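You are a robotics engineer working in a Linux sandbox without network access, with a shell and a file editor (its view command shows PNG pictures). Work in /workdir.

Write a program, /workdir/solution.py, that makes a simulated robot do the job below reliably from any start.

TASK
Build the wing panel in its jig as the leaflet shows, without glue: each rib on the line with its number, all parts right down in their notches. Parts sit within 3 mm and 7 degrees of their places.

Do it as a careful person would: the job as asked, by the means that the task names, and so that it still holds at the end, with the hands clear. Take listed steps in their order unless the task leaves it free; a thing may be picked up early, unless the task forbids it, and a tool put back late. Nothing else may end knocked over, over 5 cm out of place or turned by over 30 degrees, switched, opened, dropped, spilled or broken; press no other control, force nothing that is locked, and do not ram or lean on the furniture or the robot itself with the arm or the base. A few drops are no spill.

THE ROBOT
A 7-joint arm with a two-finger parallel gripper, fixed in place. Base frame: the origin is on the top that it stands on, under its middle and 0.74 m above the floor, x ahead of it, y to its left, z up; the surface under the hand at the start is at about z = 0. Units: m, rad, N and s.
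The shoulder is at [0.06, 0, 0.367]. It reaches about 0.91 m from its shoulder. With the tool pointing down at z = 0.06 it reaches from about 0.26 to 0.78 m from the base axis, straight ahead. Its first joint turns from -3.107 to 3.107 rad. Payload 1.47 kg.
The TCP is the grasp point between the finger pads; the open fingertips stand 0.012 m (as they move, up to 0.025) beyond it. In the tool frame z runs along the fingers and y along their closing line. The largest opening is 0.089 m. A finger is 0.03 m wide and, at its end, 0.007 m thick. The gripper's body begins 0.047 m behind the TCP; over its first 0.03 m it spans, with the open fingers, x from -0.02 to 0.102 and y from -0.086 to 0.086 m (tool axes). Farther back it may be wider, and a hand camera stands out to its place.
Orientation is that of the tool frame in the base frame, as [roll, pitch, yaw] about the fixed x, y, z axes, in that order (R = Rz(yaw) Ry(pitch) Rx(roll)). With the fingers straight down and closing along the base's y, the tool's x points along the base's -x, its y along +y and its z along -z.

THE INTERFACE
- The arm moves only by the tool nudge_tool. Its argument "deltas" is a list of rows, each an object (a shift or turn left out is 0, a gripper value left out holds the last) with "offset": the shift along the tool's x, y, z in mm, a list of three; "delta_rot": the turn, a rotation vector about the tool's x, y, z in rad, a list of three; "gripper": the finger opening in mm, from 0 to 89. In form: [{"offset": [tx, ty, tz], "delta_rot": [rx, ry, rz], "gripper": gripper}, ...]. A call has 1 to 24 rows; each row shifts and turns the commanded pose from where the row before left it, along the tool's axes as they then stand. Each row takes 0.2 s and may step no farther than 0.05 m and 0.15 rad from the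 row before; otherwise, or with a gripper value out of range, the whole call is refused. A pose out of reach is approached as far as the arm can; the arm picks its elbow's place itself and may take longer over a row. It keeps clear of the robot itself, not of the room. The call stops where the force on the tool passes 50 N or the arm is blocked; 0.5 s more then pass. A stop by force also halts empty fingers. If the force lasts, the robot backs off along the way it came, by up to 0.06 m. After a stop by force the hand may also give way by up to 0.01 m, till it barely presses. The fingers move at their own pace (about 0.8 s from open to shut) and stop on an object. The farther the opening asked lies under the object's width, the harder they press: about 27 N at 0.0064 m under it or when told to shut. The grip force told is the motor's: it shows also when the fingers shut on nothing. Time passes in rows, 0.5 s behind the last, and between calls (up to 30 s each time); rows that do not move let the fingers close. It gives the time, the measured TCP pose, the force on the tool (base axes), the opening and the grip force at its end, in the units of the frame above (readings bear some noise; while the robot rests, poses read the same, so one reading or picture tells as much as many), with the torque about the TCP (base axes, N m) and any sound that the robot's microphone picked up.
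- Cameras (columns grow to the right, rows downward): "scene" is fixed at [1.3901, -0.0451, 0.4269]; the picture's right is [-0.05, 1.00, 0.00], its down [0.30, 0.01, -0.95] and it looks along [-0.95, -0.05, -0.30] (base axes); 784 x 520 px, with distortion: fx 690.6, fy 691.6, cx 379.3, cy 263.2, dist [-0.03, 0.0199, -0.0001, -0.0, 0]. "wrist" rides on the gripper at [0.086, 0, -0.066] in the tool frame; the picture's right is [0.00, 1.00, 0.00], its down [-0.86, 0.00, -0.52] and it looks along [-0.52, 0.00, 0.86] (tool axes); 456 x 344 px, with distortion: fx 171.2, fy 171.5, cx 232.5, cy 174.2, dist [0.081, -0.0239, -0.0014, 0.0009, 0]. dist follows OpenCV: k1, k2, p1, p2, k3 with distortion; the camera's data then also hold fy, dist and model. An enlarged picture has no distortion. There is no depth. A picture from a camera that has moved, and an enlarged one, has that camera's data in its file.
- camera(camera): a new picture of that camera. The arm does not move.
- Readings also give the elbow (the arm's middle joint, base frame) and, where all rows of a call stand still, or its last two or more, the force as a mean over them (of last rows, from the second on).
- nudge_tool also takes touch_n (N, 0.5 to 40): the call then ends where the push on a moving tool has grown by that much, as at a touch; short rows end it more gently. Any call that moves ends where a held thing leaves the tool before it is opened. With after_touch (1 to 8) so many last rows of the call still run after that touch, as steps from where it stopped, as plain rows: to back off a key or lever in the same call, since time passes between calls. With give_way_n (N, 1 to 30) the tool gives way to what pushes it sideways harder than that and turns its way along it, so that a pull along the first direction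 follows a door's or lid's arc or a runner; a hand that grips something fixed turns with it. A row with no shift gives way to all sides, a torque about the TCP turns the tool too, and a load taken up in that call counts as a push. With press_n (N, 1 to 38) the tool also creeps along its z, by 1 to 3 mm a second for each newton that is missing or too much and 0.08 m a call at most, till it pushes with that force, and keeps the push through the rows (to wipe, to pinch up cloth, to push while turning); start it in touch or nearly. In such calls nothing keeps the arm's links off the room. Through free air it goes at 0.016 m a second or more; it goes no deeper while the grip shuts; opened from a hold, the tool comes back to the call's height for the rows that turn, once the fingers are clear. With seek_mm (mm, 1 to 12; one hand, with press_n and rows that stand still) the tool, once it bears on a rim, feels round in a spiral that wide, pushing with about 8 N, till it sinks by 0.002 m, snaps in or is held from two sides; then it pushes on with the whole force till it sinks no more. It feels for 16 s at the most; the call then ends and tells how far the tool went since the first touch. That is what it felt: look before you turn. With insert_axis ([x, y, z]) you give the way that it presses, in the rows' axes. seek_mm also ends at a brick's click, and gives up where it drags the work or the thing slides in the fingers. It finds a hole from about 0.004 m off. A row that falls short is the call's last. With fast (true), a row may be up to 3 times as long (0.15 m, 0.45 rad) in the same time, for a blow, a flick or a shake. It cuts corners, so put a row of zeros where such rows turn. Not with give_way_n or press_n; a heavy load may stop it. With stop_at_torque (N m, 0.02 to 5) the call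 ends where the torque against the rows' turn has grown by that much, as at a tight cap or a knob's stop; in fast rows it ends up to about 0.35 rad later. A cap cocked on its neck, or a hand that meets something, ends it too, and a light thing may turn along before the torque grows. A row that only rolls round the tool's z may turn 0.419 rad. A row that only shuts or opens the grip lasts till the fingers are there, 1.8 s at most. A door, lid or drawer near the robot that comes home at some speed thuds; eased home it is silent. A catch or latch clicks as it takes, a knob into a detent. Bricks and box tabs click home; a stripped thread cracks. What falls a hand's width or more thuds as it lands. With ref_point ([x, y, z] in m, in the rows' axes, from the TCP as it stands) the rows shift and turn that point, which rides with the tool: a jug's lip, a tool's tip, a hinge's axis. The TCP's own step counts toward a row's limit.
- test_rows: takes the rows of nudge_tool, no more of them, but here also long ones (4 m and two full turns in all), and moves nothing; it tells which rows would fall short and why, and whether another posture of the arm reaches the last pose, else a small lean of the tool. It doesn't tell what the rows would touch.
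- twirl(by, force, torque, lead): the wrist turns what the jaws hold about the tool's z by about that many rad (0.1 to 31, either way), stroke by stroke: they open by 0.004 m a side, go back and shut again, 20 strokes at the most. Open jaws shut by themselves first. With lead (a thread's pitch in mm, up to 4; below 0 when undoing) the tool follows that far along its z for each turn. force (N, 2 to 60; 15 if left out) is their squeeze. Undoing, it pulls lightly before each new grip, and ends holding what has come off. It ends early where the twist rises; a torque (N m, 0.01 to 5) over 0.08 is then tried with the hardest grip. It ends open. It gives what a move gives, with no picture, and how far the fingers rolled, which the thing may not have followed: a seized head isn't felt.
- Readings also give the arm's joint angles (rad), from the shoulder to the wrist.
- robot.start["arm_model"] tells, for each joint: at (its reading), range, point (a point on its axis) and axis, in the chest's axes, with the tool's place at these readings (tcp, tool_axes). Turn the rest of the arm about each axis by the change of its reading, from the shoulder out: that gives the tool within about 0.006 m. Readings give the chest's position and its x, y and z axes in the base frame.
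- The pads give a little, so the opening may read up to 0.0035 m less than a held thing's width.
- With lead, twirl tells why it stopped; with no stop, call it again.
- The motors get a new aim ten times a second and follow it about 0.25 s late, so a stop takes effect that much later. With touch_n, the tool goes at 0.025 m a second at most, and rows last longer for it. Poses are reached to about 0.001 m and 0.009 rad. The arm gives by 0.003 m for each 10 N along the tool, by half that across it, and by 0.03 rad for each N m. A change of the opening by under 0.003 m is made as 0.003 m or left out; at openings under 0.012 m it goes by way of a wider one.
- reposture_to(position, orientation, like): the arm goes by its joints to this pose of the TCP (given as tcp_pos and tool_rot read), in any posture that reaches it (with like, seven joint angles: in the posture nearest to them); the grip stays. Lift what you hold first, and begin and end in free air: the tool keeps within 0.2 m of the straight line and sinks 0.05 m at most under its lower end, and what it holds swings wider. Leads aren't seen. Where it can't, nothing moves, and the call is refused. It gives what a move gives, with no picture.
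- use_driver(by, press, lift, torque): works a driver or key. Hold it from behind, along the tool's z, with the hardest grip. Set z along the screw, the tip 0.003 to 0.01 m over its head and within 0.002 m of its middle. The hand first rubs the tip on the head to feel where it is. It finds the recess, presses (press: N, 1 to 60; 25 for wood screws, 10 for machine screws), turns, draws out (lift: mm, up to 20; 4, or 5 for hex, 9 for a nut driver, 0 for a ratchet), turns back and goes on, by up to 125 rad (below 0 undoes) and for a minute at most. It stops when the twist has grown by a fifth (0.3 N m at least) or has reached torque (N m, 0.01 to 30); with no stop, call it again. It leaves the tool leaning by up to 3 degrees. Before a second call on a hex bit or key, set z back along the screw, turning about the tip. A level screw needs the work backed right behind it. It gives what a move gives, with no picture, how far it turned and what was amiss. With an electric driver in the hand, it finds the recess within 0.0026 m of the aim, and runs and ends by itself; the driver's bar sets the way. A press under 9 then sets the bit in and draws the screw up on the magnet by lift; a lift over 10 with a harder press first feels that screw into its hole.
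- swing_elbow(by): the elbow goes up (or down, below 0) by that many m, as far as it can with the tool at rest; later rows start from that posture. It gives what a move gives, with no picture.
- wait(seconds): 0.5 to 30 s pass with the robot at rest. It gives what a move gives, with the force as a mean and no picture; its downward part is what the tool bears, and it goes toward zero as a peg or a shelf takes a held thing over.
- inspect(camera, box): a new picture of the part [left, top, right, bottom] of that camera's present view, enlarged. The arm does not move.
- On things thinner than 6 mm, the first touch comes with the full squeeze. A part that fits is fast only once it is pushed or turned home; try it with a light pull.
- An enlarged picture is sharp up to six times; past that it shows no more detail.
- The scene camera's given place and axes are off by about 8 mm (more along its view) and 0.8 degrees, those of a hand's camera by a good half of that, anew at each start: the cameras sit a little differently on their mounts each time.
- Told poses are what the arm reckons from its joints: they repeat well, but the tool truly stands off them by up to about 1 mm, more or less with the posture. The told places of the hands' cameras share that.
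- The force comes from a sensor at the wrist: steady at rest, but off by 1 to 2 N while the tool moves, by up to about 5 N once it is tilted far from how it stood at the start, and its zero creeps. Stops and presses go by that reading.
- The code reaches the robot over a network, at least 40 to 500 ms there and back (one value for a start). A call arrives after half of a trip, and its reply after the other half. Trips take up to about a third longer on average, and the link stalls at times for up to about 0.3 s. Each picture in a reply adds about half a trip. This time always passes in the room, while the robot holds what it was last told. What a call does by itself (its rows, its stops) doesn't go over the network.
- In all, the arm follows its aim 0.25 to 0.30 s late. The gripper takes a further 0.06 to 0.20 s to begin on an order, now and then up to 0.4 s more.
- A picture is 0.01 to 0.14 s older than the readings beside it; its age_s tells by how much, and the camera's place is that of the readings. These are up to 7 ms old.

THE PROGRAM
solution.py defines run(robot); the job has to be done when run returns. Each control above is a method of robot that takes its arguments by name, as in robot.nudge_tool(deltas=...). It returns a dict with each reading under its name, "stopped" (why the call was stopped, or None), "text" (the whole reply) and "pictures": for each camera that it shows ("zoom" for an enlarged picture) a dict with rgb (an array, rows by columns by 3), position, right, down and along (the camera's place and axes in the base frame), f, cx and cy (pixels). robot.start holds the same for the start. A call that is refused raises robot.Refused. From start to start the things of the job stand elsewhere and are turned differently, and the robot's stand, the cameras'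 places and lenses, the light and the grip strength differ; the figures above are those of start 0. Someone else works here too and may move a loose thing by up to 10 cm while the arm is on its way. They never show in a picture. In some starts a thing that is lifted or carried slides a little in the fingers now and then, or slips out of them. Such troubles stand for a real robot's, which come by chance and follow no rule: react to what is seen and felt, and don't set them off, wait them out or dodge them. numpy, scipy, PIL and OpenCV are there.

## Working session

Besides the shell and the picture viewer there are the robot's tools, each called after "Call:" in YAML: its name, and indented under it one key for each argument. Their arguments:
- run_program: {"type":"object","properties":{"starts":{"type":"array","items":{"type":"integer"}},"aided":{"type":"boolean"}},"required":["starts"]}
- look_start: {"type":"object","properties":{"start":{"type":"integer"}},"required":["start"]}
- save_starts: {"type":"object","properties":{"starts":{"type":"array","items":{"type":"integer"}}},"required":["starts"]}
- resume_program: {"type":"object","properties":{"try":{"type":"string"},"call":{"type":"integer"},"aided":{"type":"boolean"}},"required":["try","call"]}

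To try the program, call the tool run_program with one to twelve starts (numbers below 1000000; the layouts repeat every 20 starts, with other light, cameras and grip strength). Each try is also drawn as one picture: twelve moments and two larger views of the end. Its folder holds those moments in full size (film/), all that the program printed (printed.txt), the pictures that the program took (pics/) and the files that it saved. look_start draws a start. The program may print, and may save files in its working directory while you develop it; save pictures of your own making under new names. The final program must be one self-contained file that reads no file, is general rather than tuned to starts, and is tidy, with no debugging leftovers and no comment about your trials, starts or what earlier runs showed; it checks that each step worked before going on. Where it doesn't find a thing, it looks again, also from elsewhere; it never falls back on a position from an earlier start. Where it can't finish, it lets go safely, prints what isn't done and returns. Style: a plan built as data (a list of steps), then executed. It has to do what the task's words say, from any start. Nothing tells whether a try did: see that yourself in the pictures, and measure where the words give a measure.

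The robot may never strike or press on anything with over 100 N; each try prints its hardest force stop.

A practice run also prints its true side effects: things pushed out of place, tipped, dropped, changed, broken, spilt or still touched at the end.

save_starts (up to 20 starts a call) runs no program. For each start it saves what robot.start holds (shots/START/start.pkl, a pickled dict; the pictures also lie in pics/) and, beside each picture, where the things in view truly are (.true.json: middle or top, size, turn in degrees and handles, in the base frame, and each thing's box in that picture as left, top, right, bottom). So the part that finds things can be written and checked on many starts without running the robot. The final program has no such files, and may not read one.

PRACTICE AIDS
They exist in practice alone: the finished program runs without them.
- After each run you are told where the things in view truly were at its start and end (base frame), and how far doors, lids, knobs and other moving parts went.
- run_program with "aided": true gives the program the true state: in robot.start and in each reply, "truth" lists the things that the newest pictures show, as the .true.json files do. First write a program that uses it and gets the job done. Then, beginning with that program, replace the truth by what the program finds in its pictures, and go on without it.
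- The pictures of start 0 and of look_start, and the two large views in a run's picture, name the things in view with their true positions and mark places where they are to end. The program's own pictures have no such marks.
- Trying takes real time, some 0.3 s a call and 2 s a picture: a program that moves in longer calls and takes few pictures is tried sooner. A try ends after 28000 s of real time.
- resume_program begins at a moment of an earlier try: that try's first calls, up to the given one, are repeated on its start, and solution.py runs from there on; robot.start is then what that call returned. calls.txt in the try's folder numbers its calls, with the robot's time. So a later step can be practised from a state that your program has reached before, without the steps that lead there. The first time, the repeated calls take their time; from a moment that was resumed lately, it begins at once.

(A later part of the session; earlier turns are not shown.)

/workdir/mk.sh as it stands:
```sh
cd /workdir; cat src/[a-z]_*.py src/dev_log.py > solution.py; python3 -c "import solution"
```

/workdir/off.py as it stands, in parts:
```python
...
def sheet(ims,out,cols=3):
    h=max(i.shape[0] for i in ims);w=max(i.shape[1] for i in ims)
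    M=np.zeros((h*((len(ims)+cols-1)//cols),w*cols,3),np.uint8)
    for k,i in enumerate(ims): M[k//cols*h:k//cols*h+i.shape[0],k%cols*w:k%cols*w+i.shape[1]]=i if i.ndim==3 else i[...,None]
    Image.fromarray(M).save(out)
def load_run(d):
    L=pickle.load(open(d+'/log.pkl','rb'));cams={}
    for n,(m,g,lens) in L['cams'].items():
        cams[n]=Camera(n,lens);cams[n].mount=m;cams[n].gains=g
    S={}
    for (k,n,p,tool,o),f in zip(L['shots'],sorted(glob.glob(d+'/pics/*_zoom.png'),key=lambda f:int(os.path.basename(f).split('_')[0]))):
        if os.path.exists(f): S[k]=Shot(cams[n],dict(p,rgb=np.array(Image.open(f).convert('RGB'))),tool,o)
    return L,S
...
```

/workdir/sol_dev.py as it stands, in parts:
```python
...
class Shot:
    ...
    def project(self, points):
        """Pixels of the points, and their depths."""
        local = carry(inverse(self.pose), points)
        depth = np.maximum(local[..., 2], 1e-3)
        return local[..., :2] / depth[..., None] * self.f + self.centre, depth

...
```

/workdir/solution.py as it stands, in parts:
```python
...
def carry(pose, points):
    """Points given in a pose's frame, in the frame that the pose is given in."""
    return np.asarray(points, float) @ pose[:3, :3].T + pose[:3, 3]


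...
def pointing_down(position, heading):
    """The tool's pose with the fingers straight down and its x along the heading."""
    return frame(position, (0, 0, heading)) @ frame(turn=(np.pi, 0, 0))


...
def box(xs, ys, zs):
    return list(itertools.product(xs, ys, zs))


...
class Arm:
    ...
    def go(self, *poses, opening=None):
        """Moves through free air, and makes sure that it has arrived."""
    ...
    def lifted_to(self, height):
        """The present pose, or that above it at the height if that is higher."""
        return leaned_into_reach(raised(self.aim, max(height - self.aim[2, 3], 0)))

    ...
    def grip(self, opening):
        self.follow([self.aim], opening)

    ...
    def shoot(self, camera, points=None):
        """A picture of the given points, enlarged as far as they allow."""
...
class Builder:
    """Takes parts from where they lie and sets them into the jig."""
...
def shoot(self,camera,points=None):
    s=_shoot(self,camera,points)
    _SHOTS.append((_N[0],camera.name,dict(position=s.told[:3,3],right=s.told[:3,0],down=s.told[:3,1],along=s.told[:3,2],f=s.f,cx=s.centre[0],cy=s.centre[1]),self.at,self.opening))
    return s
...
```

```bash
cd /workdir && cat src/b_vision.py src/c_arm.py src/d_cal.py src/dev_drop.py src/dev_log.py ed.py
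```

```text
# ---------------------------------------------------------------- pictures

class Camera:
    """One of the robot's cameras, with what has been learnt about it."""

    def __init__(self, name, picture):
        self.name = name
        self.lens = picture
        self.mount = np.eye(4)      # from its told pose to its true one
        self.gains = np.ones(3)     # make the plan's paper grey

    def box_round(self, told, points):
        """The part of the view that holds these points, from that told pose."""
        local = carry(inverse(told @ self.mount), points)
        ahead = local[:, :2] / np.maximum(local[:, 2:], 0.01)
        square = np.minimum(np.sum(ahead ** 2, 1, keepdims=True), 3)
        k1, k2 = self.lens.get('dist', (0, 0))[:2]
        pixels = (ahead * (1 + k1 * square + k2 * square ** 2) * self.lens['f']
                  + (self.lens['cx'], self.lens['cy']))
        size = np.array(self.lens['rgb'].shape[1::-1])
        low, high = np.clip(pixels.min(0), 0, size), np.clip(pixels.max(0), 0, size)
        half = size * np.clip(np.max((high - low) / size), 1 / 6, 1) / 2
        middle = np.clip((low + high) / 2, half, size - half)
        return [int(round(value)) for value in (*(middle - half), *(middle + half))]


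def told_pose(picture):
    pose = frame(picture['position'])
    axes = np.column_stack([picture[name] for name in ('right', 'down', 'along')])
    pose[:3, :3] = Rotation.from_matrix(axes).as_matrix()
    return pose


def likeness(rgb, colour):
    """How much each white-balanced pixel looks like wood, red or blue, from 0 to 1."""
    red, green, blue = np.moveaxis(rgb / (rgb.sum(-1, keepdims=True) + 20), -1, 0)
    if colour == 'wood':
        value = (np.minimum(red - blue, 2.5 * (green - blue) - 0.3 * (red - green)) - 0.025) / 0.06
    elif colour == 'red':
        value = (red - green - np.abs(green - blue) * 1.5 - 0.05) / 0.1
    else:
        value = (blue - red - 0.012) / 0.05
    return np.clip(value, 0, 1)


class Shot:
    """An undistorted picture, with the gripper as it stood then."""

    def __init__(self, camera, picture, tool, opening):
        self.camera = camera
        self.told = told_pose(picture)
        self.f = picture['f']
        self.centre = np.array([picture['cx'], picture['cy']])
        self.raw = np.asarray(picture['rgb'], np.float32)
        self.size = np.array(self.raw.shape[1::-1])
        self.gripper = (hand(opening), tool)

    @property
    def pose(self):
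        return self.told @ self.camera.mount

    @property
    def rgb(self):
        return self.raw * self.camera.gains.astype(np.float32)

    def project(self, points):
        """Pixels of the points, and their depths."""
        local = carry(inverse(self.pose), points)
        depth = np.maximum(local[..., 2], 1e-3)
        return local[..., :2] / depth[..., None] * self.f + self.centre, depth

    def on_level(self, pixels, height):
        """Where the rays of these pixels meet the level at that height."""
        rays = np.c_[(pixels - self.centre) / self.f, np.ones(len(pixels))] @ self.pose[:3, :3].T
        return self.pose[:3, 3] + rays * ((height - self.pose[2, 3]) / rays[:, 2:])

    def grid(self, height, pitch):
        """Points on the level at that height, round the middle of the picture."""
        x, y = self.on_level(self.size[None] / 2, height)[0, :2]
        offsets = np.arange(-0.35, 0.35, pitch)
        return np.dstack(np.broadcast_arrays(x + offsets, y + offsets[:, None], height))

    def within(self, pixels, margin=0):
        return np.all((pixels >= margin) & (pixels <= self.size - 1 - margin), axis=-1)

    def mask(self, shape, pose):
        """The pixels that the shape covers."""
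        mask = np.zeros(self.size[::-1], np.uint8)
        for corners in shape.solids:
            pixels = np.clip(self.project(carry(pose, corners))[0], -20000, 20000)
            outline = cv2.convexHull((pixels * 16).round().astype(np.int32))
            cv2.fillConvexPoly(mask, outline, 1, shift=4)
        return mask > 0


def sample(image, pixels):
    return cv2.remap(image, pixels.astype(np.float32), None, cv2.INTER_LINEAR)


class Edges:
    """Where a shot shows the edges of a shape that is thought to be at a pose.

    Each edge point that is found gives a plane through the camera in which
    that point of the shape has to lie.
    """

    def __init__(self, shot, shape, pose, reach, others=()):
        self.shot = shot
        eye = carry(inverse(pose), shot.pose[:3, 3])
        sight = unit(eye - shape.points)
        facing = np.einsum('nfi,ni->nf', shape.normals, sight)
        outline = facing.prod(1) <= 0
        crease = (facing.min(1) > 0.15) & (np.prod(shape.normals, 1).sum(1) < 0.5)
        fine = reach <= 1.5 * MM and shape.colour == 'wood'
        pixels, depth = shot.project(carry(pose, shape.points))
        chosen = np.flatnonzero((outline | (crease & fine)) & shot.within(pixels, 4)
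                                & (np.abs(np.sum(sight * shape.tangents, 1)) < 0.94))
        outward = unit(shape.normals[chosen].sum(1))
        beside = carry(pose, shape.points[chosen] + 0.1 * MM * outward)
        beyond = beside - 0.15 * sight[chosen] @ pose[:3, :3].T
        hidden, backed = np.zeros((2, len(chosen)), bool)
        for other, place in [(shape, pose), shot.gripper, *others]:
            back = inverse(place)
            hidden |= other.cuts(carry(back, beside), carry(back, shot.pose[None, :3, 3]))
            if other.colour == shape.colour:
                backed |= other.cuts(carry(back, beside), carry(back, beyond))
        clear = outline[chosen] & ~backed
        keep = ~hidden & (clear | fine)
        chosen, clear, outward = chosen[keep], clear[keep], outward[keep]

        points, pixels = shape.points[chosen], pixels[chosen]
        along = unit(shot.project(carry(pose, points + MM * shape.tangents[chosen]))[0] - pixels)
        across = along[:, ::-1] * (1, -1)
        out = shot.project(carry(pose, points + 0.1 * MM * outward))[0] - pixels
        across *= np.where(np.sum(out * across, 1) < 0, -1, 1)[:, None]
        pixel_size = depth[chosen] / shot.f
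        shift, found = self.trace(shape.colour, pixels, along, across, clear,
                                  reach / pixel_size + 1)

        met = found & (np.abs(shift) < 0.3 * MM / pixel_size + 0.8)
        self.expected = np.array([clear.sum(), (~clear).sum()])
        self.met = np.array([met[clear].sum(), met[~clear].sum()])
        seen = (pixels + shift[:, None] * across - shot.centre) / shot.f
        self.planes = unit(np.c_[across, -np.sum(across * seen, 1)])[found]
        self.points = points[found]
        self.noise = 0.15 * MM + 0.4 * pixel_size[found] + 0.2 * reach
        self.worth = min(1, 12 / max(found.sum(), 1))      # neighbouring points err alike

    def trace(self, colour, pixels, along, across, clear, reach):
        """Searches across each edge; gives the shift in pixels and whether it was found."""
        if not len(pixels):
            return np.zeros(0), np.zeros(0, bool)
        span = int(min(reach.max(), 60)) + 4
        shifts = np.arange(-span, span + 1)
        tracks = pixels[:, None] + shifts[:, None] * across[:, None]
        rgb = self.shot.rgb
        colours = np.mean([sample(rgb, tracks + side * along[:, None]) for side in (-1, 0, 1)], 0)
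        slope = np.linalg.norm(ndimage.gaussian_filter1d(colours, 0.7, axis=1, order=1), axis=2)
        contrast = slope / (np.linalg.norm(colours, axis=2) + 40)
        like = likeness(colours, colour)
        inside = np.maximum(np.roll(like, 1, 1), np.roll(like, 2, 1))
        outside = np.minimum(np.roll(like, -2, 1), np.roll(like, -3, 1))
        peak = (slope >= np.roll(slope, 1, 1)) & (slope > np.roll(slope, -1, 1))
        merit = np.where(clear[:, None], (inside - outside > 0.4) * np.sqrt(contrast),
                         (inside > 0.5) * (contrast > 0.03) * contrast)
        merit *= peak * (np.abs(shifts) <= np.minimum(reach, span - 4)[:, None])
        merit *= self.shot.within(tracks, 3) * np.exp(-(shifts / reach[:, None]) ** 2)
        rows, best = np.arange(len(pixels)), merit.argmax(1)
        before, top, after = (slope[rows, (best + i) % len(shifts)] for i in (-1, 0, 1))
        fraction = (after - before) / np.maximum(2 * (2 * top - before - after), 1e-6)
        return shifts[best] + np.clip(fraction, -0.5, 0.5), merit[rows, best] > 0


def adjust(pose, prior, spread, edges, camera=None, rounds=4):
    """The pose that best explains the edges, given a prior pose and its spread.

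    With a camera, its mount is improved as well. Every shot may be off by a
    little on its own, as the arm's told pose is.
    """
    shots = list(dict.fromkeys(found.shot for found in edges))
    slack = np.zeros((len(shots), 6))
    mount_spread = np.array([0.015] * 6 if camera else [1e-7] * 6)
    stiffness = np.r_[spread, mount_spread, ([0.3 * MM] * 3 + [0.001] * 3) * len(shots)] ** -2.0
    for remaining in range(rounds, 0, -1):
        mount = step_between(np.eye(4), camera.mount) if camera else np.zeros(6)
        matrix = np.diag(stiffness)
        pull = -stiffness * np.r_[-step_between(pose, prior), mount, slack.ravel()]
        for found in edges:
            index = shots.index(found.shot)
            to_camera = inverse(stepped(found.shot.pose, slack[index])) @ pose
            seen = carry(to_camera, found.points)
            misses = np.sum(seen * found.planes, 1)
            normals = found.planes @ to_camera[:3, :3]
            by_camera = -np.c_[found.planes, np.cross(seen, found.planes)]
            slopes = np.c_[normals, np.cross(found.points, normals),
                           by_camera * (found.shot.camera is camera), by_camera]
            weights = found.worth / (found.noise ** 2 + (misses / max(remaining - 3, 1) ** 2) ** 2)
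            columns = np.r_[:12, 12 + 6 * index:18 + 6 * index]
            matrix[np.ix_(columns, columns)] += slopes.T @ (slopes * weights[:, None])
            pull[columns] -= slopes.T @ (misses * weights)
        change = np.linalg.solve(matrix, pull)
        pose = stepped(pose, change[:6])
        slack += change[12:].reshape(-1, 6)
        if camera:
            camera.mount = stepped(camera.mount, change[6:12])
    return pose


def fit(shots, shapes, pose, spread, reaches, others=()):
    """Moves shapes that share a pose onto their edges in the shots, from coarse to fine."""
    prior = pose
    for reach in reaches:
        edges = [Edges(shot, shape, pose, reach * MM, others) for shot in shots for shape in shapes]
        pose = adjust(pose, prior, spread, edges)
    return pose, [Edges(shot, shape, pose, MM, others) for shot in shots for shape in shapes]


def agreement(edges, inner=0.0):
    """The share of the outline that was seen where it should be; edges against the shape's
    own colour count by the given weight."""
    met, expected = (sum(getattr(found, name) @ (1, inner) for found in edges)
                     for name in ('met', 'expected'))
    return met / max(expected, 20)


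def best_shift(shot, shape, pose, reach):
    """The pose shifted across the view to where the shape's colour matches best."""
    depth = shot.project(pose[:3, 3])[1]
    span = int(reach * shot.f / depth)
    drawn = cv2.GaussianBlur(shot.mask(shape, pose).astype(np.float32), (0, 0), span / 15)
    like = np.pad(likeness(shot.rgb, shape.colour), span)
    shift = np.array(cv2.minMaxLoc(cv2.matchTemplate(like, drawn, cv2.TM_CCORR))[3]) - span
    return frame(shot.pose[:3, :2] @ shift * depth / shot.f) @ pose


def spot_jig(shot):
    """The jig's rough pose from the pattern of its red blocks, or None."""
    red = (likeness(shot.rgb, 'red') > 0.5).astype(np.uint8)
    _, _, stats, middles = cv2.connectedComponentsWithStats(red)
    area = stats[1:, cv2.CC_STAT_AREA] * (shot.pose[2, 3] / shot.f / MM) ** 2
    spots = shot.on_level(middles[1:][(area > 12) & (area < 400)][:80], PLAN_HEIGHT + 4 * MM)
    spots = spots[:, 0] + 1j * spots[:, 1]
    blocks = np.array([complex(*corners.mean(0)[:2]) for corners in BLOCKS.solids])
    most, pose = 10, None
    for a, b in itertools.combinations(blocks, 2):
        if abs(b - a) < 0.24:
            continue
        turns = (spots[None] - spots[:, None]) / (b - a)
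        for i, j in np.argwhere(np.abs(np.abs(turns) - 1) < 0.07):
            places = spots[i] + (blocks - a) * turns[i, j]
            misses = np.abs(places[:, None] - spots).min(1)
            votes = np.sum(np.clip(1.5 - misses / (5 * MM), 0, 1))
            if votes > most:
                origin = spots[i] - a * turns[i, j]
                most = votes
                pose = frame((origin.real, origin.imag, PLAN_HEIGHT), (0, 0, np.angle(turns[i, j])))
    return pose


# ---------------------------------------------------------------- the arm

SHOULDER = np.array([0.06, 0, 0.367])
WRIST_OFFSET = (0.247, 0.076)       # of the wrist from the TCP: along the tool and across it
STRETCH = (0.185, 0.642)            # the usable distances from the shoulder to the wrist
GIVE = (0.15 * MM, 0.3 * MM)        # of the arm for each newton: across the tool and along it


class Trouble(Exception):
    """Something did not go as planned; the step may be tried again."""


def in_reach(pose):
    arm = pose[:3, 3] - SHOULDER
    along = arm @ pose[:3, 2]
    across = np.sqrt(max(arm @ arm - along ** 2, 0))
    return STRETCH[0] <= np.hypot(along - WRIST_OFFSET[0], across - WRIST_OFFSET[1]) <= STRETCH[1]


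def bearing_of(position):
    return np.arctan2(position[1] - SHOULDER[1], position[0] - SHOULDER[0])


def leaned_into_reach(pose):
    """The pose, leaned toward or away from the robot as little as brings it into reach."""
    bearing = bearing_of(pose[:3, 3])
    axis = pose[:3, :3].T @ (np.sin(bearing), -np.cos(bearing), 0)
    for lean in sorted(np.arange(-60, 61) / 100, key=abs):
        if in_reach(pose @ frame(turn=axis * lean)):
            return pose @ frame(turn=axis * lean)
    return pose


def drawn_into_reach(pose):
    """The pose, shifted toward or away from the robot as little as brings it into easy reach."""
    bearing = bearing_of(pose[:3, 3])
    for shift in sorted(np.arange(-80, 81) / 200, key=abs):
        shifted = frame((shift * np.cos(bearing), shift * np.sin(bearing), 0)) @ pose
        if in_reach(shifted) and np.linalg.norm((shifted[:3, 3] - SHOULDER)[:2]) > 0.26:
            return shifted
    return pose


def way_between(start, end):
    """Poses along a straight line; the hand turns the way round that its last joint allows."""
    ends = []
    for pose in (start, end):
        bearing = bearing_of(pose[:3, 3])
        heading = bearing + wrapped(heading_of(pose) - bearing)
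        lean = step_between(pointing_down(pose[:3, 3], heading), pose)[3:]
        ends.append(np.r_[pose[:3, 3], heading, lean])
    change = ends[1] - ends[0]
    count = int(max(np.linalg.norm(change[:3]) / 0.04, np.linalg.norm(change[3:]) / 0.13)) + 1
    stops = (ends[0] + change * i / count for i in range(1, count))
    return [leaned_into_reach(pointing_down(stop[:3], stop[3]) @ frame(turn=stop[4:]))
            for stop in stops] + [end]


class Arm:
    """Moves the tool by poses, and takes pictures."""

    def __init__(self, robot):
        self.robot = robot
        self.note(robot.start)
        self.aim = self.at          # the pose that the next row starts from
        pictures = robot.start['pictures']
        self.wrist, self.scene = (Camera(name, pictures[name]) for name in ('wrist', 'scene'))
        self.wrist_on_tool = inverse(self.at) @ told_pose(pictures['wrist'])

    def call(self, control, **arguments):
        try:
            return getattr(self.robot, control)(**arguments)
        except self.robot.Refused as refusal:
            self.aim = self.at
            raise Trouble(str(refusal)) from refusal

    def note(self, reply):
        self.at = frame(reply['tcp_pos'], Rotation.from_euler('xyz', reply['tool_rot']).as_rotvec())
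        self.opening = reply['opening']
        self.force = np.array(reply['wrist_force'])
        self.joints = reply['joint angles']
        self.stopped = reply['stopped']

    def follow(self, poses, opening=None, stride=0.045, opening_row=0, **options):
        """Goes through the poses. Tells whether it got through without being stopped."""
        rows = []
        for pose in poses:
            step = step_between(self.aim, pose)
            count = int(max(np.linalg.norm(step[:3]) / stride, np.linalg.norm(step[3:]) / 0.145)) + 1
            for i in range(count):
                turned = Rotation.from_rotvec(step[3:] * i / count).inv().apply(step[:3])
                rows.append({'offset': (turned / count / MM).tolist(),
                             'delta_rot': (step[3:] / count).tolist()})
            self.aim = pose
        if opening is not None:
            rows[opening_row]['gripper'] = opening / MM
        for first in range(0, len(rows), 24):
            self.note(self.call('nudge_tool', deltas=rows[first:first + 24], **options))
            if self.stopped:
                self.aim = self.at
                return False
        return True

    def go(self, *poses, opening=None):
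        """Moves through free air, and makes sure that it has arrived."""
        for _ in range(3):
            stops = [self.aim, *poses]
            way = [pose for pair in zip(stops, stops[1:]) for pose in way_between(*pair)]
            if not self.follow(way, opening):
                raise Trouble(self.stopped)
            miss = step_between(self.at, self.aim)
            if np.linalg.norm(miss[:3]) < 2.5 * MM and np.linalg.norm(miss[3:]) < 0.02:
                return
            self.aim, poses = self.at, poses[-1:]
        raise Trouble('the arm did not get where it was sent')

    def lifted_to(self, height):
        """The present pose, or that above it at the height if that is higher."""
        return leaned_into_reach(raised(self.aim, max(height - self.aim[2, 3], 0)))

    def travel(self, pose, height, opening=None):
        """Goes up to at least that height, across, and down to the pose."""
        height = max(height, pose[2, 3])
        self.go(self.lifted_to(height), leaned_into_reach(raised(pose, height - pose[2, 3])), pose,
                opening=opening)

    def grip(self, opening):
        self.follow([self.aim], opening)

    def press_down(self, pose, firm):
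        """Goes straight down until it bears lightly at the pose, or with the firm force before
        that, and yields to what guides it sideways. Tells by how much it has stayed too high."""
        idle, self.aim = self.force, self.at
        self.follow([raised(pose, self.at[2, 3] - pose[2, 3] - 3 * MM), raised(pose, MM)],
                    stride=0.003, touch_n=min(firm, 8))
        for _ in range(15):
            push, gap = self.force - idle, self.at[2, 3] - pose[2, 3]
            log('  ease', np.round((self.at - pose)[:3, 3] / MM, 1), np.round(push, 1))
            if push[2] > (3 if gap < MM else firm) or gap < -2.5 * MM:
                break
            self.follow([frame((*(push[:2] * GIVE[0]), -2 * MM)) @ self.aim], stride=0.0021)
        self.follow([raised(self.aim, max(push[2] - 1, 0) * GIVE[1])])
        return gap

    def raise_elbow(self, position, heading):
        """Goes to a pose in free air, in the plain posture with the elbow straight up."""
        bearing = bearing_of(position)
        like = [bearing, 0.3, 0, 2, 0, 1, wrapped(bearing - heading)]
        self.note(self.call('reposture_to', position=list(position), like=like,
                            orientation=[np.pi, 0, heading]))
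        self.aim = self.at

    def shoot(self, camera, points=None):
        """A picture of the given points, enlarged as far as they allow."""
        part = [0, 0, *camera.lens['rgb'].shape[1::-1]]
        if points is not None:
            told = self.at @ self.wrist_on_tool if camera is self.wrist else told_pose(camera.lens)
            part = camera.box_round(told, points)
        picture = self.call('inspect', camera=camera.name, box=part)['pictures']['zoom']
        return Shot(camera, picture, self.at, self.opening)


# ---------------------------------------------------------------- calibration

JIG_MARKS = (BLOCKS, LINES)


def balance_white(shot, jig):
    """Sets the camera's gains so that the plan's paper is grey."""
    grid = box(np.linspace(-150, 150, 30), np.linspace(-30, 90, 12), (0,))
    pixels = shot.project(carry(jig, np.array(grid) * MM))[0]
    paper = np.median(sample(shot.raw, pixels[None, shot.within(pixels)])[0], axis=0)
    shot.camera.gains = paper.mean() / paper


def calibrate(shots, jig, jig_spread):
    """Finds the mount of the shots' camera from the marks on the jig; gives the jig's pose
    and how well its blocks agree with the shots."""
    camera, prior, edges = shots[0].camera, jig, []
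    for shot in shots:
        seen = best_shift(shot, BLOCKS, jig, 0.035)
        seen = fit([shot], [BLOCKS], seen, [0.01] * 3 + [0.015] * 3, (7, 5, 3))[0]
        edges += fit([shot], JIG_MARKS, seen, [0.005] * 3 + [0.01] * 3, (3, 2, 1))[1]
        jig = adjust(jig, prior, jig_spread, edges, camera, rounds=10)
    for reach in (2, 1, 1):
        edges = [Edges(shot, shape, jig, reach * MM) for shot in shots for shape in JIG_MARKS]
        jig = adjust(jig, prior, jig_spread, edges, camera)
    return jig, agreement(edges[::2])


# ---- development only: drops parts on purpose
_DROP=dict(left=None,done=set(),rng=None)
_follow=Arm.follow
def follow(self,poses,opening=None,stride=0.045,**o):
    if _DROP['left'] is None or not _B[0].holds(): return _follow(self,poses,opening,stride,**o)
    at=self.aim
    for i,p in enumerate(poses):
        d=np.linalg.norm((p-at)[:3,3])
        if d>_DROP['left']:
            mid=stepped(at,step_between(at,p)*_DROP['left']/d);_DROP['left']=None
            _follow(self,list(poses[:i])+[mid],opening,stride,**o)
            _follow(self,[p],self.opening+.009,stride);self.grip(0)
            log('DROPPED at',np.round(mid[:3,3],3));self.stopped='dropped on purpose';return False
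        _DROP['left']-=d;at=p
    return _follow(self,poses,opening,stride,**o)
Arm.follow=follow
_seat=Builder.seat
def seat(self,part,grasp):
    if _DROP['rng'] is None: _DROP['rng']=np.random.default_rng(int(abs(self.bench.jig[0,3])*1e7))
    if part.name not in _DROP['done'] and WHICH(part) and _DROP['rng'].random()<SHARE:
        far=np.linalg.norm((self.bench.seat_of(part)-part.pose)[:3,3])
        _DROP['left']=_DROP['rng'].uniform(0.015,far+0.05) if _DROP['rng'].random()<.6 else _DROP['rng'].uniform(.015,.12)
    _DROP['done'].add(part.name)
    try: _seat(self,part,grasp)
    finally: _DROP['left']=None
Builder.seat=seat


# ---- development only
import pickle, time
_SHOTS=[];_TRUTH={};_ELB=[];_TEXT=[];_ROBOT=[None];_N=[0]
def log(*a):
    _TEXT.append('[%d] '%_N[0]+' '.join(str(x) for x in a))
_shoot=Arm.shoot
def shoot(self,camera,points=None):
    s=_shoot(self,camera,points)
    _SHOTS.append((_N[0],camera.name,dict(position=s.told[:3,3],right=s.told[:3,0],down=s.told[:3,1],along=s.told[:3,2],f=s.f,cx=s.centre[0],cy=s.centre[1]),self.at,self.opening))
    return s
Arm.shoot=shoot
class _Robot:
    def __init__(s,r): s.r=r;s.start=r.start;s.Refused=r.Refused
    def __getattr__(s,n):
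        def call(**k):
            _N[0]+=1
            rep=getattr(s.r,n)(**k)
            if rep.get('truth'): _TRUTH[_N[0]]=rep['truth']
            extra=[l for l in str(rep.get('text','')).split('\n') if 'sound' in l.lower() or 'hear' in l.lower()]
            if 'elbow' in rep: _ELB.append((_N[0],*rep['tcp_pos'],*rep['elbow'],*rep['joint angles'],*rep['wrist_force'],rep['opening'],rep['time_s']))
            if rep.get('stopped') or extra: log('    ~',n,rep.get('stopped'),extra)
            return rep
        return call
_run=run
_B=[]
_init=Builder.__init__
def _new(self,robot): _init(self,robot);_B.append(self)
Builder.__init__=_new
_FIRST={}
_install=Builder.install
def _inst(self,part):
    try: return _install(self,part)
    finally:
        for p in self.parts:
            if p.pose is not None and not p.done: _FIRST.setdefault(p.name,p.pose)
Builder.install=_inst
def run(robot):
    np.set_printoptions(suppress=True,linewidth=200)
    try: _run(_Robot(robot))
    except Exception as e:
        import traceback;log(traceback.format_exc());print('EXC',repr(e))
    finally:
        b=_B[0]
        open('log.txt','w').write('\n'.join(_TEXT)+'\n')
        pickle.dump(dict(first={p.name:_FIRST.get(p.name) for p in b.parts},truth=_TRUTH,shots=_SHOTS,elb=_ELB,jig=b.bench.jig,cams={c.name:(c.mount,c.gains,{k:v for k,v in c.lens.items()}) for c in (b.arm.wrist,b.arm.scene)},parts={p.name:p.pose for p in b.parts}),open('log.pkl','wb'))
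def sub(f,a,b):
    f='/workdir/src/'+f if '/' not in f else f
    s=open(f).read(); assert s.count(a)==1,(f,a,s.count(a)); open(f,'w').write(s.replace(a,b))
def between(f,a,b,new):
    f='/workdir/src/'+f
    s=open(f).read(); i=s.index(a); j=s.index(b,i+1); open(f,'w').write(s[:i]+new+s[j:])
```

```bash
cd /workdir && cat off.py v.py && ls runs | tail -12 && cut -c1-220 runs/027_start6/log.txt | grep -v ease | sed -n 1,90p
```

```text
import pickle,json,glob,time,importlib,sys,os
os.system('cat src/a_geom.py src/b_vision.py src/c_arm.py '+' '.join(sorted(glob.glob('src/[d-z]_*.py')))+' > sol_dev.py')
from sol_dev import *
from PIL import Image
def load_log(d):
    L,pics=pickle.load(open(d+'/log.pkl','rb'))
    cams={n:Camera(n,pics[n]) for n in ('wrist','scene')}
    S={}
    for tag,n,p,tool,o in L: S.setdefault(tag,[]).append(Shot(cams[n],p,tool,o))
    return cams,S
def truth(n):
    d=json.load(open(f'shots/{n%20}/pics/000_scene.true.json'));return d if isinstance(d,list) else d['things']
def draw(shot,items=(),edges=(),k=2):
    im=cv2.resize(np.clip(shot.raw,0,255).astype(np.uint8),None,fx=k,fy=k,interpolation=cv2.INTER_CUBIC)
    for shape,pose in items:
        for q in shot.project(carry(pose,shape.points))[0]:
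            if shot.within(q): cv2.circle(im,tuple(int(v) for v in (q+.5)*k),0,(0,255,255),-1)
    for e,pose in edges:
        if e.shot is not shot: continue
        X=carry(inverse(shot.pose)@pose,e.points);m=np.sum(X*e.planes,1);Y=X-m[:,None]*e.planes
        for q,mm in zip(Y[:,:2]/Y[:,2:]*shot.f+shot.centre,m):
            cv2.circle(im,tuple(int(v) for v in (q+.5)*k),1,(0,255,0) if abs(mm)<.0005 else (255,0,255),-1)
    return im
def sheet(ims,out,cols=3):
    h=max(i.shape[0] for i in ims);w=max(i.shape[1] for i in ims)
    M=np.zeros((h*((len(ims)+cols-1)//cols),w*cols,3),np.uint8)
    for k,i in enumerate(ims): M[k//cols*h:k//cols*h+i.shape[0],k%cols*w:k%cols*w+i.shape[1]]=i if i.ndim==3 else i[...,None]
    Image.fromarray(M).save(out)
def load_run(d):
    L=pickle.load(open(d+'/log.pkl','rb'));cams={}
    for n,(m,g,lens) in L['cams'].items():
        cams[n]=Camera(n,lens);cams[n].mount=m;cams[n].gains=g
    S={}
    for (k,n,p,tool,o),f in zip(L['shots'],sorted(glob.glob(d+'/pics/*_zoom.png'),key=lambda f:int(os.path.basename(f).split('_')[0]))):
        if os.path.exists(f): S[k]=Shot(cams[n],dict(p,rgb=np.array(Image.open(f).convert('RGB'))),tool,o)
    return L,S
def log(*a): print(*a)
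import sol_dev; sol_dev.log=log
"""v.py run call... : sheet of the shots taken at these calls"""
from off import *
L,S=load_run('runs/'+sys.argv[1])
ks=[k for k in S if int(sys.argv[2])<=k<=int(sys.argv[3])]
ims=[]
for k in ks:
    im=S[k].raw.astype(np.uint8).copy();sc=float(sys.argv[5]) if len(sys.argv)>5 else 1
    im=cv2.resize(im,None,fx=sc*456/im.shape[1],fy=sc*456/im.shape[1],interpolation=cv2.INTER_AREA);cv2.putText(im,str(k),(3,15),0,.5,(255,0,255),1);ims.append(im)
sheet(ims,'tmp/a.png',int(sys.argv[4]) if len(sys.argv)>4 else 3);print(ks)
024_start2
024_start7
025_start2
026_start1
026_start2
026_start3
027_start10
027_start3
027_start4
027_start5
027_start6
027_start8
[20] jig [ 0.4109 -0.1775  0.0121 -0.0001 -0.      2.35  ] 0.94 True
[20] leading edge
[28]        | trailing edge 23967 [0.93 0.95] [-0.    0.01  1.  ] 133 | trailing edge 23900 [0.84 0.86] [ 0.  0. -1.] -47 | leading edge 23883 [0.77 0.82] [-0.   -0.05 -1.  ] 133
[28]   identify [ 0.476 -0.11   0.018] trailing edge 0.93
[34]        | lower spar 16317 [1. 1.] [-0.    0.01  1.  ] 133 | leading edge 8140 [0.45 0.47] [ 0.   -0.15  0.99] -47 | leading edge 7576 [0.45 0.51] [-0.   -0.99  0.14] 133
[34]   identify [ 0.503 -0.085  0.018] lower spar 1.0
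[40]        | top spar 16531 [0.99 0.99] [-0.    0.01  1.  ] 133 | leading edge 8436 [0.44 0.46] [ 0.   -0.15  0.99] -47 | leading edge 7822 [0.45 0.51] [-0.   -0.99  0.13] 133
[40]   identify [ 0.529 -0.06   0.018] top spar 0.99
[46]        | leading edge 25763 [0.93 0.94] [-0. -0.  1.] 133 | leading edge 24871 [0.86 0.85] [ 0.   -1.   -0.06] -47 | leading edge 24222 [0.77 0.71] [ 0.  0. -1.] -47
[46]   identify [ 0.555 -0.036  0.018] leading edge 0.93
[52]        | rib 3 3949 [0.96 0.95] [ 0. -0.  1.] 44 | rib 4 3926 [0.9  0.91] [-0. -0.  1.] 44 | rib 5 3857 [0.9  0.92] [-0.01 -0.    1.  ] 44
[52]   identify [ 0.631 -0.406  0.018] rib 3 0.96
[56]        | rib 1 3775 [0.97 0.96] [ 0.   -0.01  1.  ] 44 | rib 2 3729 [0.92 0.92] [-0.   -0.01  1.  ] 44 | rib 2 3383 [0.77 0.74] [ 0.03  0.01 -1.  ] 44
[56]   identify [ 0.603 -0.386  0.018] rib 1 0.97
[56]        | rib 6 3102 [0.94 0.95] [0. 0. 1.] 44 | rib 7 3053 [0.88 0.91] [-0.01 -0.    1.  ] 44 | rib 8 2993 [0.86 0.91] [-0.02 -0.    1.  ] 44
[56]   identify [ 0.59  -0.351  0.018] rib 6 0.94
[56]        | rib 4 3344 [0.95 0.95] [-0.  0.  1.] 44 | rib 5 3300 [0.9  0.91] [-0.01  0.    1.  ] 44 | rib 2 3206 [0.84 0.85] [0.01 0.   1.  ] 44
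[56]   identify [ 0.562 -0.331  0.018] rib 4 0.95
[62]        | rib 7 5709 [0.93 0.93] [-0. -0.  1.] 42 | rib 6 5700 [0.86 0.89] [ 0.04 -0.    1.  ] 41 | rib 8 5576 [0.85 0.88] [-0.01 -0.    1.  ] 42
[62]   identify [ 0.261 -0.012  0.018] rib 7 0.93
[66]        | rib 2 6259 [0.94 0.95] [-0. -0.  1.] 42 | rib 1 6248 [0.89 0.92] [ 0.03 -0.    1.  ] 41 | rib 3 6141 [0.86 0.9 ] [-0.02 -0.    1.  ] 43
[66]   identify [0.228 0.003 0.018] rib 2 0.94
[66]        | rib 8 6199 [0.92 0.95] [0. 0. 1.] 42 | rib 6 5795 [0.76 0.78] [0.02 0.   1.  ] 42 | rib 5 5586 [0.71 0.72] [0.01 0.01 1.  ] 43
[66]   identify [0.217 0.04  0.018] rib 8 0.92
[66]        | rib 5 8413 [0.93 0.94] [-0.  0.  1.] 43 | rib 6 8335 [0.85 0.88] [-0.04  0.01  1.  ] 44 | rib 4 8363 [0.85 0.87] [ 0.04 -0.    1.  ] 41
[66]   identify [0.188 0.059 0.018] rib 5 0.93
[66]   misfit 165.6
[66]   roll 0 [  -1. -202.    7.]
[66]   grasp [0.    3.142 0.    0.   ]
[68]   hover 0.99 [ 0.4  0.4  0.  -0.  -0.1 -0.2]
[70]   shut 0.0133 [-0.2  0.2  0.4 -0.6 -1.  -0.5] [ 0.1  0.1 -0.1]
[74] DROPPED at [ 0.52  -0.071  0.09 ]
[74] TROUBLE dropped on purpose
[75] leading edge
[91]        | leading edge 23938 [0.83 0.87] [-0. -0.  1.] 134 | leading edge 23656 [0.75 0.76] [ 0.   -1.   -0.06] -46 | leading edge 23652 [0.77 0.61] [0.   1.   0.06] -46
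[91]   identify [ 0.514 -0.073  0.018] leading edge 0.83
[91]   misfit 105.7
[91]   roll 0 [   1. -145.    7.]
[91]   any grasp 0.01 [0.002 3.142 0.    0.   ]
[93]   hover 0.76 [ 0.1  0.2  0.2 -0.  -0.  -0.9]
[100]     ~ nudge_tool stopped in row 1: the held thing left the tool; the commanded pose is now the measured one []
[100]   shut 0.0 [ 1.5 -2.  -6.4  6.6  2.  -3.7] [ 0.   0.  -0.1]
[102] TROUBLE the fingers did not close on the leading edge
[103] leading edge
[109]   refit leading edge [0.32 0.04 0.21 0.03] [-0.9 -3.4  1.1  8.2 -2.  16.5]
[132] TROUBLE the leading edge is nowhere to be seen
[133] leading edge
[141]        | trailing edge 24005 [0.93 0.95] [-0.    0.01  1.  ] 133 | trailing edge 23960 [0.81 0.82] [ 0.  0. -1.] -47 | leading edge 23906 [0.75 0.81] [-0.   -0.05 -1.  ] 133
[141]   identify [ 0.475 -0.11   0.018] trailing edge 0.93
[147]        | leading edge 27814 [0.66 0.74] [0.   1.   0.01] -47 | leading edge 25948 [0.71 0.8 ] [-0.    1.   -0.02] 133 | leading edge 27582 [0.59 0.58] [-0.   -0.08  1.  ] 133
[147]   identify [ 0.522 -0.067  0.018] leading edge 0.66
[153]        | lower spar 16482 [0.99 0.99] [-0.    0.02  1.  ] 133
[153]   identify [ 0.503 -0.085  0.018] lower spar 0.99
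[153]   misfit 347.1
[153]   roll 89 [  -0. -154.    7.]
[153]   any grasp 0.01 [0.002 0.    0.    0.   ]
[155]   hover 0.55 [-0.5 -0.2  0.1  0.  -0.2 -1.4]
[155] TROUBLE the leading edge is no longer where it was
[156] leading edge
[162]   refit leading edge [0.54 0.57 0.73 0.77] [-0.2 -0.2 -0.  -6.8 -0.4 -0.3]
[170]        | leading edge 27666 [0.72 0.78] [0.   1.   0.02] -47 | leading edge 25808 [0.75 0.83] [-0.    1.   -0.02] 133 | leading edge 27450 [0.6  0.59] [-0.   -0.09  1.  ] 133
[170]   identify [ 0.522 -0.067  0.018] leading edge 0.72
[170]   misfit 347.3
[170]   roll 89 [  -0. -154.    7.]
[170]   any grasp 0.01 [0.002 0.    0.    0.   ]
[172]   hover 0.55 [-0.3 -0.1  0.2  0.  -0.3 -1.8]
[172] TROUBLE the leading edge is no longer where it was
```

```bash
cd /workdir && python3 v.py 027_start6 76 110 4 0.8; cut -c1-200 runs/027_start8/log.txt | grep -v ease | sed -n '/DROPPED/,$p' | head -50
```

```text
[77, 79, 81, 83, 85, 87, 88, 90, 91, 93, 105, 106, 108, 109]
[74] DROPPED at [ 0.578 -0.09   0.09 ]
[74] TROUBLE dropped on purpose
[75] leading edge
[101]        | rib 2 5478 [0.92 0.94] [-0.  0.  1.] 41 | rib 3 5473 [0.87 0.91] [-0.04  0.01  1.  ] 41 | rib 1 5398 [0.88 0.91] [ 0.03 -0.    1.  ] 40
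[101]   identify [ 0.244 -0.026  0.018] rib 2 0.92
[101] TROUBLE the leading edge is nowhere to be seen
[102] leading edge
[110]        | leading edge 31092 [0.12 0.18] [ 0.01  0.65 -0.76] 132 | leading edge 30925 [0.11 0.16] [ 0.01  0.91 -0.43] -48 | leading edge 28888 [0.12 0.18] [ 0.    0.26 -0.97] 132
[110]   identify [ 0.558 -0.113  0.018] leading edge 0.12
[116]        | lower spar 16415 [0.99 0.99] [-0. -0.  1.] 135 | trailing edge 11933 [0.56 0.57] [-0.    0.9  -0.44] 135 | trailing edge 12136 [0.52 0.47] [-0.   -1.   -0.03] -45
[116]   identify [ 0.58  -0.093  0.018] lower spar 0.99
[120]        | rib 1 17231 [0.12 0.14] [-0.09 -1.   -0.03] 136 | rib 3 16312 [0.2  0.19] [ 0.07 -1.    0.05] -43 | rib 1 16427 [0.13 0.16] [ 0.07  1.   -0.02] -39
[120]   identify [ 0.491 -0.061  0.018] rib 1 0.12
[126]        | top spar 16665 [1. 1.] [-0.   -0.01  1.  ] 135 | trailing edge 12107 [0.56 0.54] [-0.    0.9  -0.44] 135 | trailing edge 11008 [0.52 0.55] [-0.    0.83 -0.55] 135
[126]   identify [ 0.606 -0.068  0.018] top spar 1.0
[132]        | leading edge 26495 [0.22 0.22] [-0.09 -0.    1.  ] 138 | leading edge 26100 [0.07 0.18] [ 0.02  0.66 -0.76] 139 | leading edge 25850 [0.1  0.17] [ 0.01  0.27 -0.96] 139
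[132]   identify [ 0.555 -0.115  0.018] leading edge 0.22
[140]        | leading edge 30784 [0.11 0.15] [ 0.    0.91 -0.42] -48 | leading edge 30818 [0.11 0.16] [ 0.01  0.66 -0.76] 132 | leading edge 28820 [0.11 0.17] [ 0.    0.26 -0.97] 132
[140]   identify [ 0.558 -0.113  0.018] leading edge 0.11
[144]        | rib 2 16292 [0.11 0.21] [-0.04 -1.   -0.03] 136 | rib 1 17957 [0.12 0.11] [-0.05 -1.   -0.02] 136 | rib 3 17054 [0.12 0.15] [-0.1  -0.99 -0.04] 136
[144]   identify [ 0.487 -0.059  0.018] rib 2 0.11
[150]        | leading edge 25983 [0.09 0.16] [ 0.02  0.66 -0.75] 139 | leading edge 25995 [0.1  0.15] [ 0.03  0.91 -0.41] -41 | leading edge 25895 [0.1  0.16] [ 0.01  0.26 -0.96] 139
[150]   identify [ 0.555 -0.113  0.018] leading edge 0.09
[156]        | rib 3 5341 [0.93 0.96] [-0.   -0.01  1.  ] 46 | rib 4 5237 [0.89 0.92] [-0.01 -0.    1.  ] 46 | rib 5 5141 [0.89 0.93] [-0.01 -0.    1.  ] 46
[156]   identify [ 0.707 -0.41   0.018] rib 3 0.93
[156]        | rib 1 4152 [0.97 0.98] [-0.   -0.01  1.  ] 46 | rib 2 4069 [0.93 0.95] [-0.01 -0.01  1.  ] 46 | rib 2 3751 [0.79 0.76] [ 0.02  0.02 -1.  ] 46
[156]   identify [ 0.678 -0.391  0.018] rib 1 0.97
[156]        | rib 6 3042 [0.91 0.91] [-0.01 -0.    1.  ] 46 | rib 7 2988 [0.86 0.87] [-0.01 -0.    1.  ] 46 | rib 8 2921 [0.86 0.87] [-0.02 -0.    1.  ] 46
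[156]   identify [ 0.664 -0.356  0.018] rib 6 0.91
[160]        | rib 4 4570 [0.96 0.95] [-0.    0.01  1.  ] 46 | rib 5 4460 [0.91 0.91] [-0.01  0.01  1.  ] 46 | rib 2 4359 [0.88 0.87] [ 0.01 -0.01  1.  ] 46
[160]   identify [ 0.635 -0.336  0.018] rib 4 0.96
[166]        | rib 7 5282 [0.94 0.94] [-0.  0.  1.] 41 | rib 8 5141 [0.86 0.9 ] [-0.01  0.    1.  ] 41 | rib 6 5145 [0.84 0.87] [0.01 0.   1.  ] 41
[166]   identify [ 0.278 -0.043  0.018] rib 7 0.94
[170]        | rib 8 6381 [0.91 0.92] [-0.  0.  1.] 41 | rib 6 5967 [0.78 0.8 ] [0.01 0.   1.  ] 41 | rib 5 5765 [0.71 0.72] [0.01 0.01 1.  ] 41
[170]   identify [0.236 0.011 0.018] rib 8 0.91
[174]        | rib 5 7129 [0.92 0.92] [-0. -0.  1.] 41 | rib 4 7036 [0.86 0.89] [ 0.03 -0.    1.  ] 40 | rib 6 7028 [0.85 0.88] [-0.02 -0.    1.  ] 41
[174]   identify [0.207 0.032 0.018] rib 5 0.92
[182]        | leading edge 30884 [0.11 0.17] [-0.01  0.92 -0.4 ] -48 | leading edge 31307 [0.1  0.16] [ 0.01  0.66 -0.75] 132 | leading edge 29248 [0.13 0.18] [ 0.    0.28 -0.96] 132
[182]   identify [ 0.557 -0.114  0.018] leading edge 0.11
[194]        | leading edge 27657 [0.3  0.33] [-0.09  1.    0.05] -48 | leading edge 31082 [0.1  0.16] [ 0.    0.65 -0.76] 132 | leading edge 30709 [0.09 0.15] [-0.01  0.9  -0.43] -48
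[194]   identify [ 0.558 -0.113  0.018] leading edge 0.3
[198]        | rib 2 16318 [0.22 0.2 ] [-0.15  0.99  0.04] 140 | rib 2 13620 [0.17 0.18] [-0.06  1.   -0.01] -40 | rib 2 13849 [0.07 0.11] [ 0.02 -1.   -0.01] -39
[198]   identify [ 0.629 -0.167  0.018] rib 2 0.22
[204]        | leading edge 28263 [0.09 0.16] [ 0.03  0.9  -0.43] -41 | leading edge 26833 [0.18 0.18] [-0.   -1.    0.03] -42 | leading edge 26170 [0.09 0.17] [ 0.    0.24 -0.97] 138
[204]   identify [ 0.56  -0.11   0.018] leading edge 0.09
[212]        | rib 2 5480 [0.92 0.94] [-0.  0.  1.] 41 | rib 1 5414 [0.88 0.91] [ 0.03 -0.    1.  ] 40 | rib 3 5415 [0.87 0.9 ] [-0.03  0.    1.  ] 41
[212]   identify [ 0.244 -0.026  0.018] rib 2 0.92
[212] TROUBLE the leading edge is nowhere to be seen
[213] leading edge
[221]        | leading edge 31049 [0.1  0.17] [-0.02  0.9  -0.43] -48 | leading edge 31313 [0.11 0.16] [ 0.    0.66 -0.75] 132 | leading edge 29163 [0.13 0.19] [ 0.    0.27 -0.96] 132
```

View /workdir/tmp/a.png

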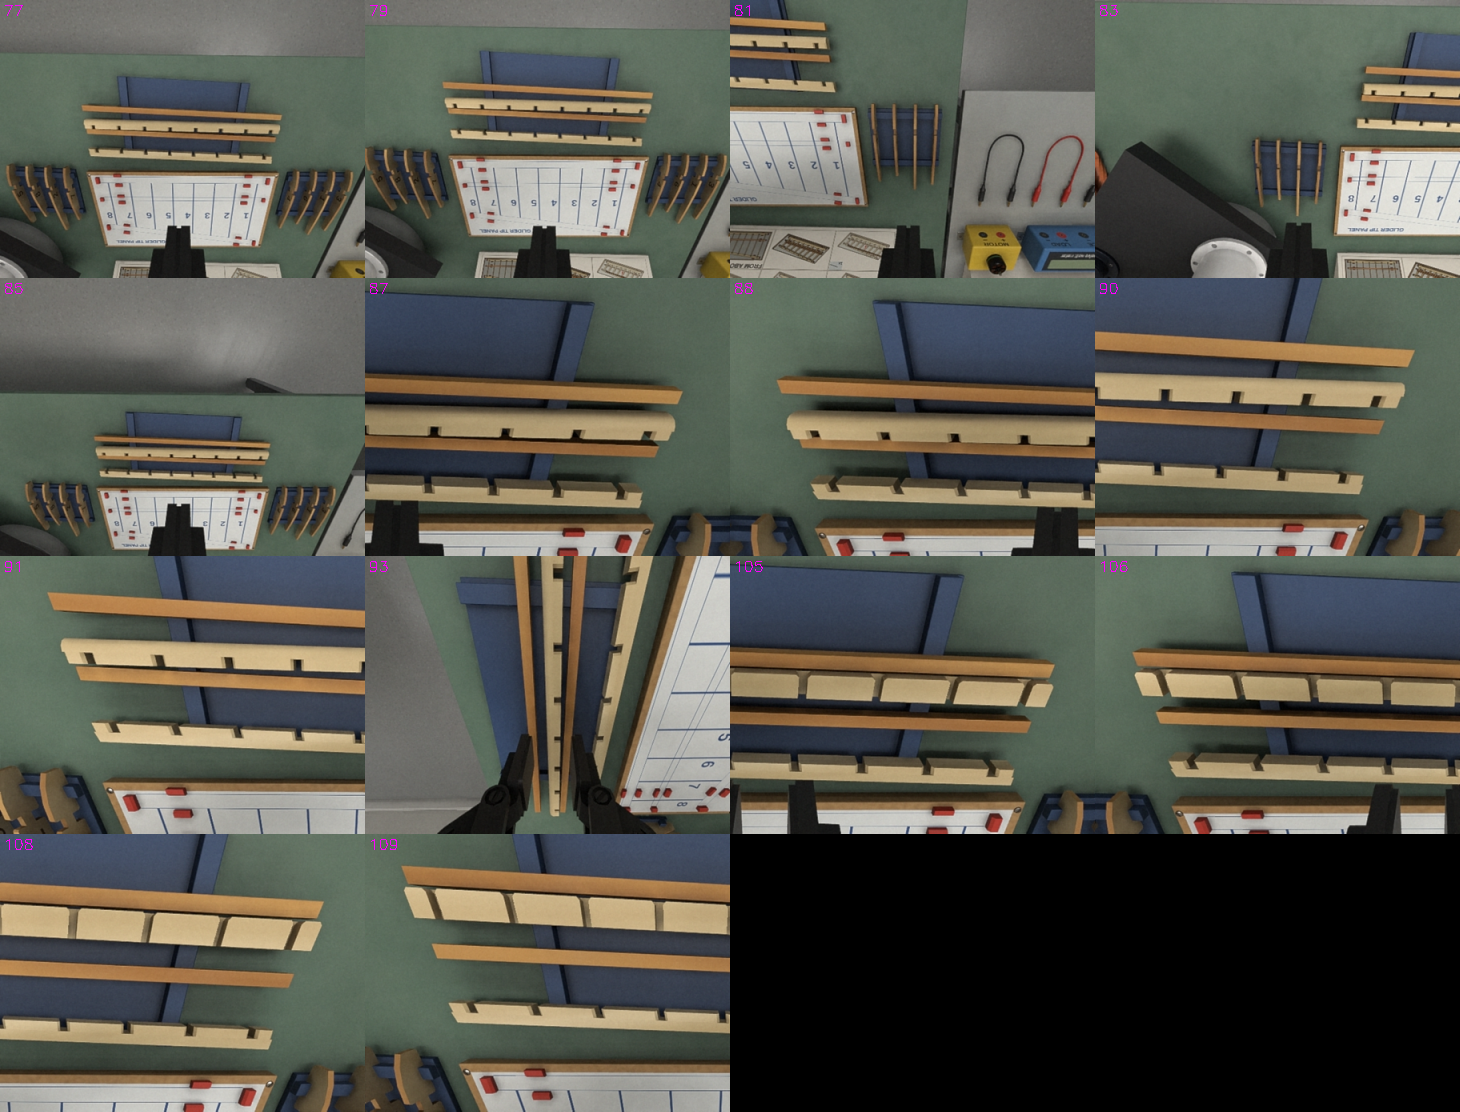

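```bash
cd /workdir && sh mk.sh && cat >> solution.py <<'EOF'

def _run(robot):
    b=Builder(robot);arm=b.arm
    arm.go(arm.lifted_to(0.35))
    for o in (0.022,0.0):
        arm.go(pointing_down((0.68,-0.05,0.30),0),opening=o)
        arm.grip(o)
        s=arm.shoot(arm.scene,carry(arm.at,box((0,),(-.05,.05),(-.04,.03))))
    arm.go(pointing_down((0.68,-0.05,0.30),np.pi/2),opening=0.022)
    s=arm.shoot(arm.scene,carry(arm.at,box((-.05,.05),(0,),(-.04,.03))))
EOF
```

```text
(no output)
```

Call:
run_program:
  starts: [0]

```text
start 0: the program ran to its end; ended at 15 s after 10 calls; force stops 0; side effects: none; picture: runs/028_start0/film.png
truly, at the start (base frame, m): leading edge middle [0.612, -0.005, 0.019], turned 135.0 degrees; trailing edge middle [0.536, -0.081, 0.018], turned 135.0 degrees; spruce spar middle [0.587, -0.031, 0.016], turned 135.0 degrees; spruce spar middle [0.561, -0.056, 0.016], turned 135.0 degrees; wing rib middle [0.616, -0.374, 0.019], turned 132.0 degrees; wing rib middle [0.296, 0.087, 0.019], turned 157.0 degrees; wing rib middle [0.643, -0.396, 0.019], turned 132.0 degrees; wing rib middle [0.577, -0.318, 0.019], turned 132.0 degrees; wing rib middle [0.237, 0.121, 0.019], turned 157.0 degrees; wing rib middle [0.604, -0.339, 0.019], turned 132.0 degrees; wing rib middle [0.333, 0.087, 0.019], turned 157.0 degrees; wing rib middle [0.272, 0.116, 0.019], turned 157.0 degrees; leaflet middle [0.272, -0.337, 0.133], turned 138.0 degrees
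truly, at the end (base frame, m): leading edge middle [0.612, -0.005, 0.019], turned 135.0 degrees; trailing edge middle [0.536, -0.081, 0.018], turned 135.0 degrees; spruce spar middle [0.587, -0.031, 0.016], turned 135.0 degrees; spruce spar middle [0.561, -0.056, 0.016], turned 135.0 degrees; wing rib middle [0.616, -0.374, 0.019], turned 132.0 degrees; wing rib middle [0.296, 0.087, 0.019], turned 157.0 degrees; wing rib middle [0.643, -0.396, 0.019], turned 132.0 degrees; wing rib middle [0.577, -0.318, 0.019], turned 132.0 degrees; wing rib middle [0.237, 0.121, 0.019], turned 157.0 degrees; wing rib middle [0.604, -0.339, 0.019], turned 132.0 degrees; wing rib middle [0.333, 0.087, 0.019], turned 157.0 degrees; wing rib middle [0.272, 0.116, 0.019], turned 157.0 degrees; stick rest middle [0.574, -0.043, 0.006], turned 135.0 degrees; rib holder middle [0.618, -0.349, 0.007], turned 132.0 degrees
```

```bash
cd /workdir && cat > tmp/f.py <<'EOF'
from off import *
L,S=load_run('runs/028_start0')
ims=[]
for k,s in S.items():
    im=np.clip(s.raw*2.2,0,255).astype(np.uint8).copy()
    d=s.project(s.gripper[1][:3,3])[1];print(k,'px/mm',s.f/d/1000,im.shape)
    ims.append(im)
sheet(ims[:2],'tmp/a.png',2)
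EOF
PYTHONPATH=. python3 tmp/f.py
```

```text
Traceback (most recent call last):
  File "/workdir/tmp/f.py", line 1, in <module>
    from off import *
  File "/workdir/off.py", line 3, in <module>
    from sol_dev import *
  File "/workdir/sol_dev.py", line 12, in <module>
    import cv2
ModuleNotFoundError: No module named 'cv2'
```

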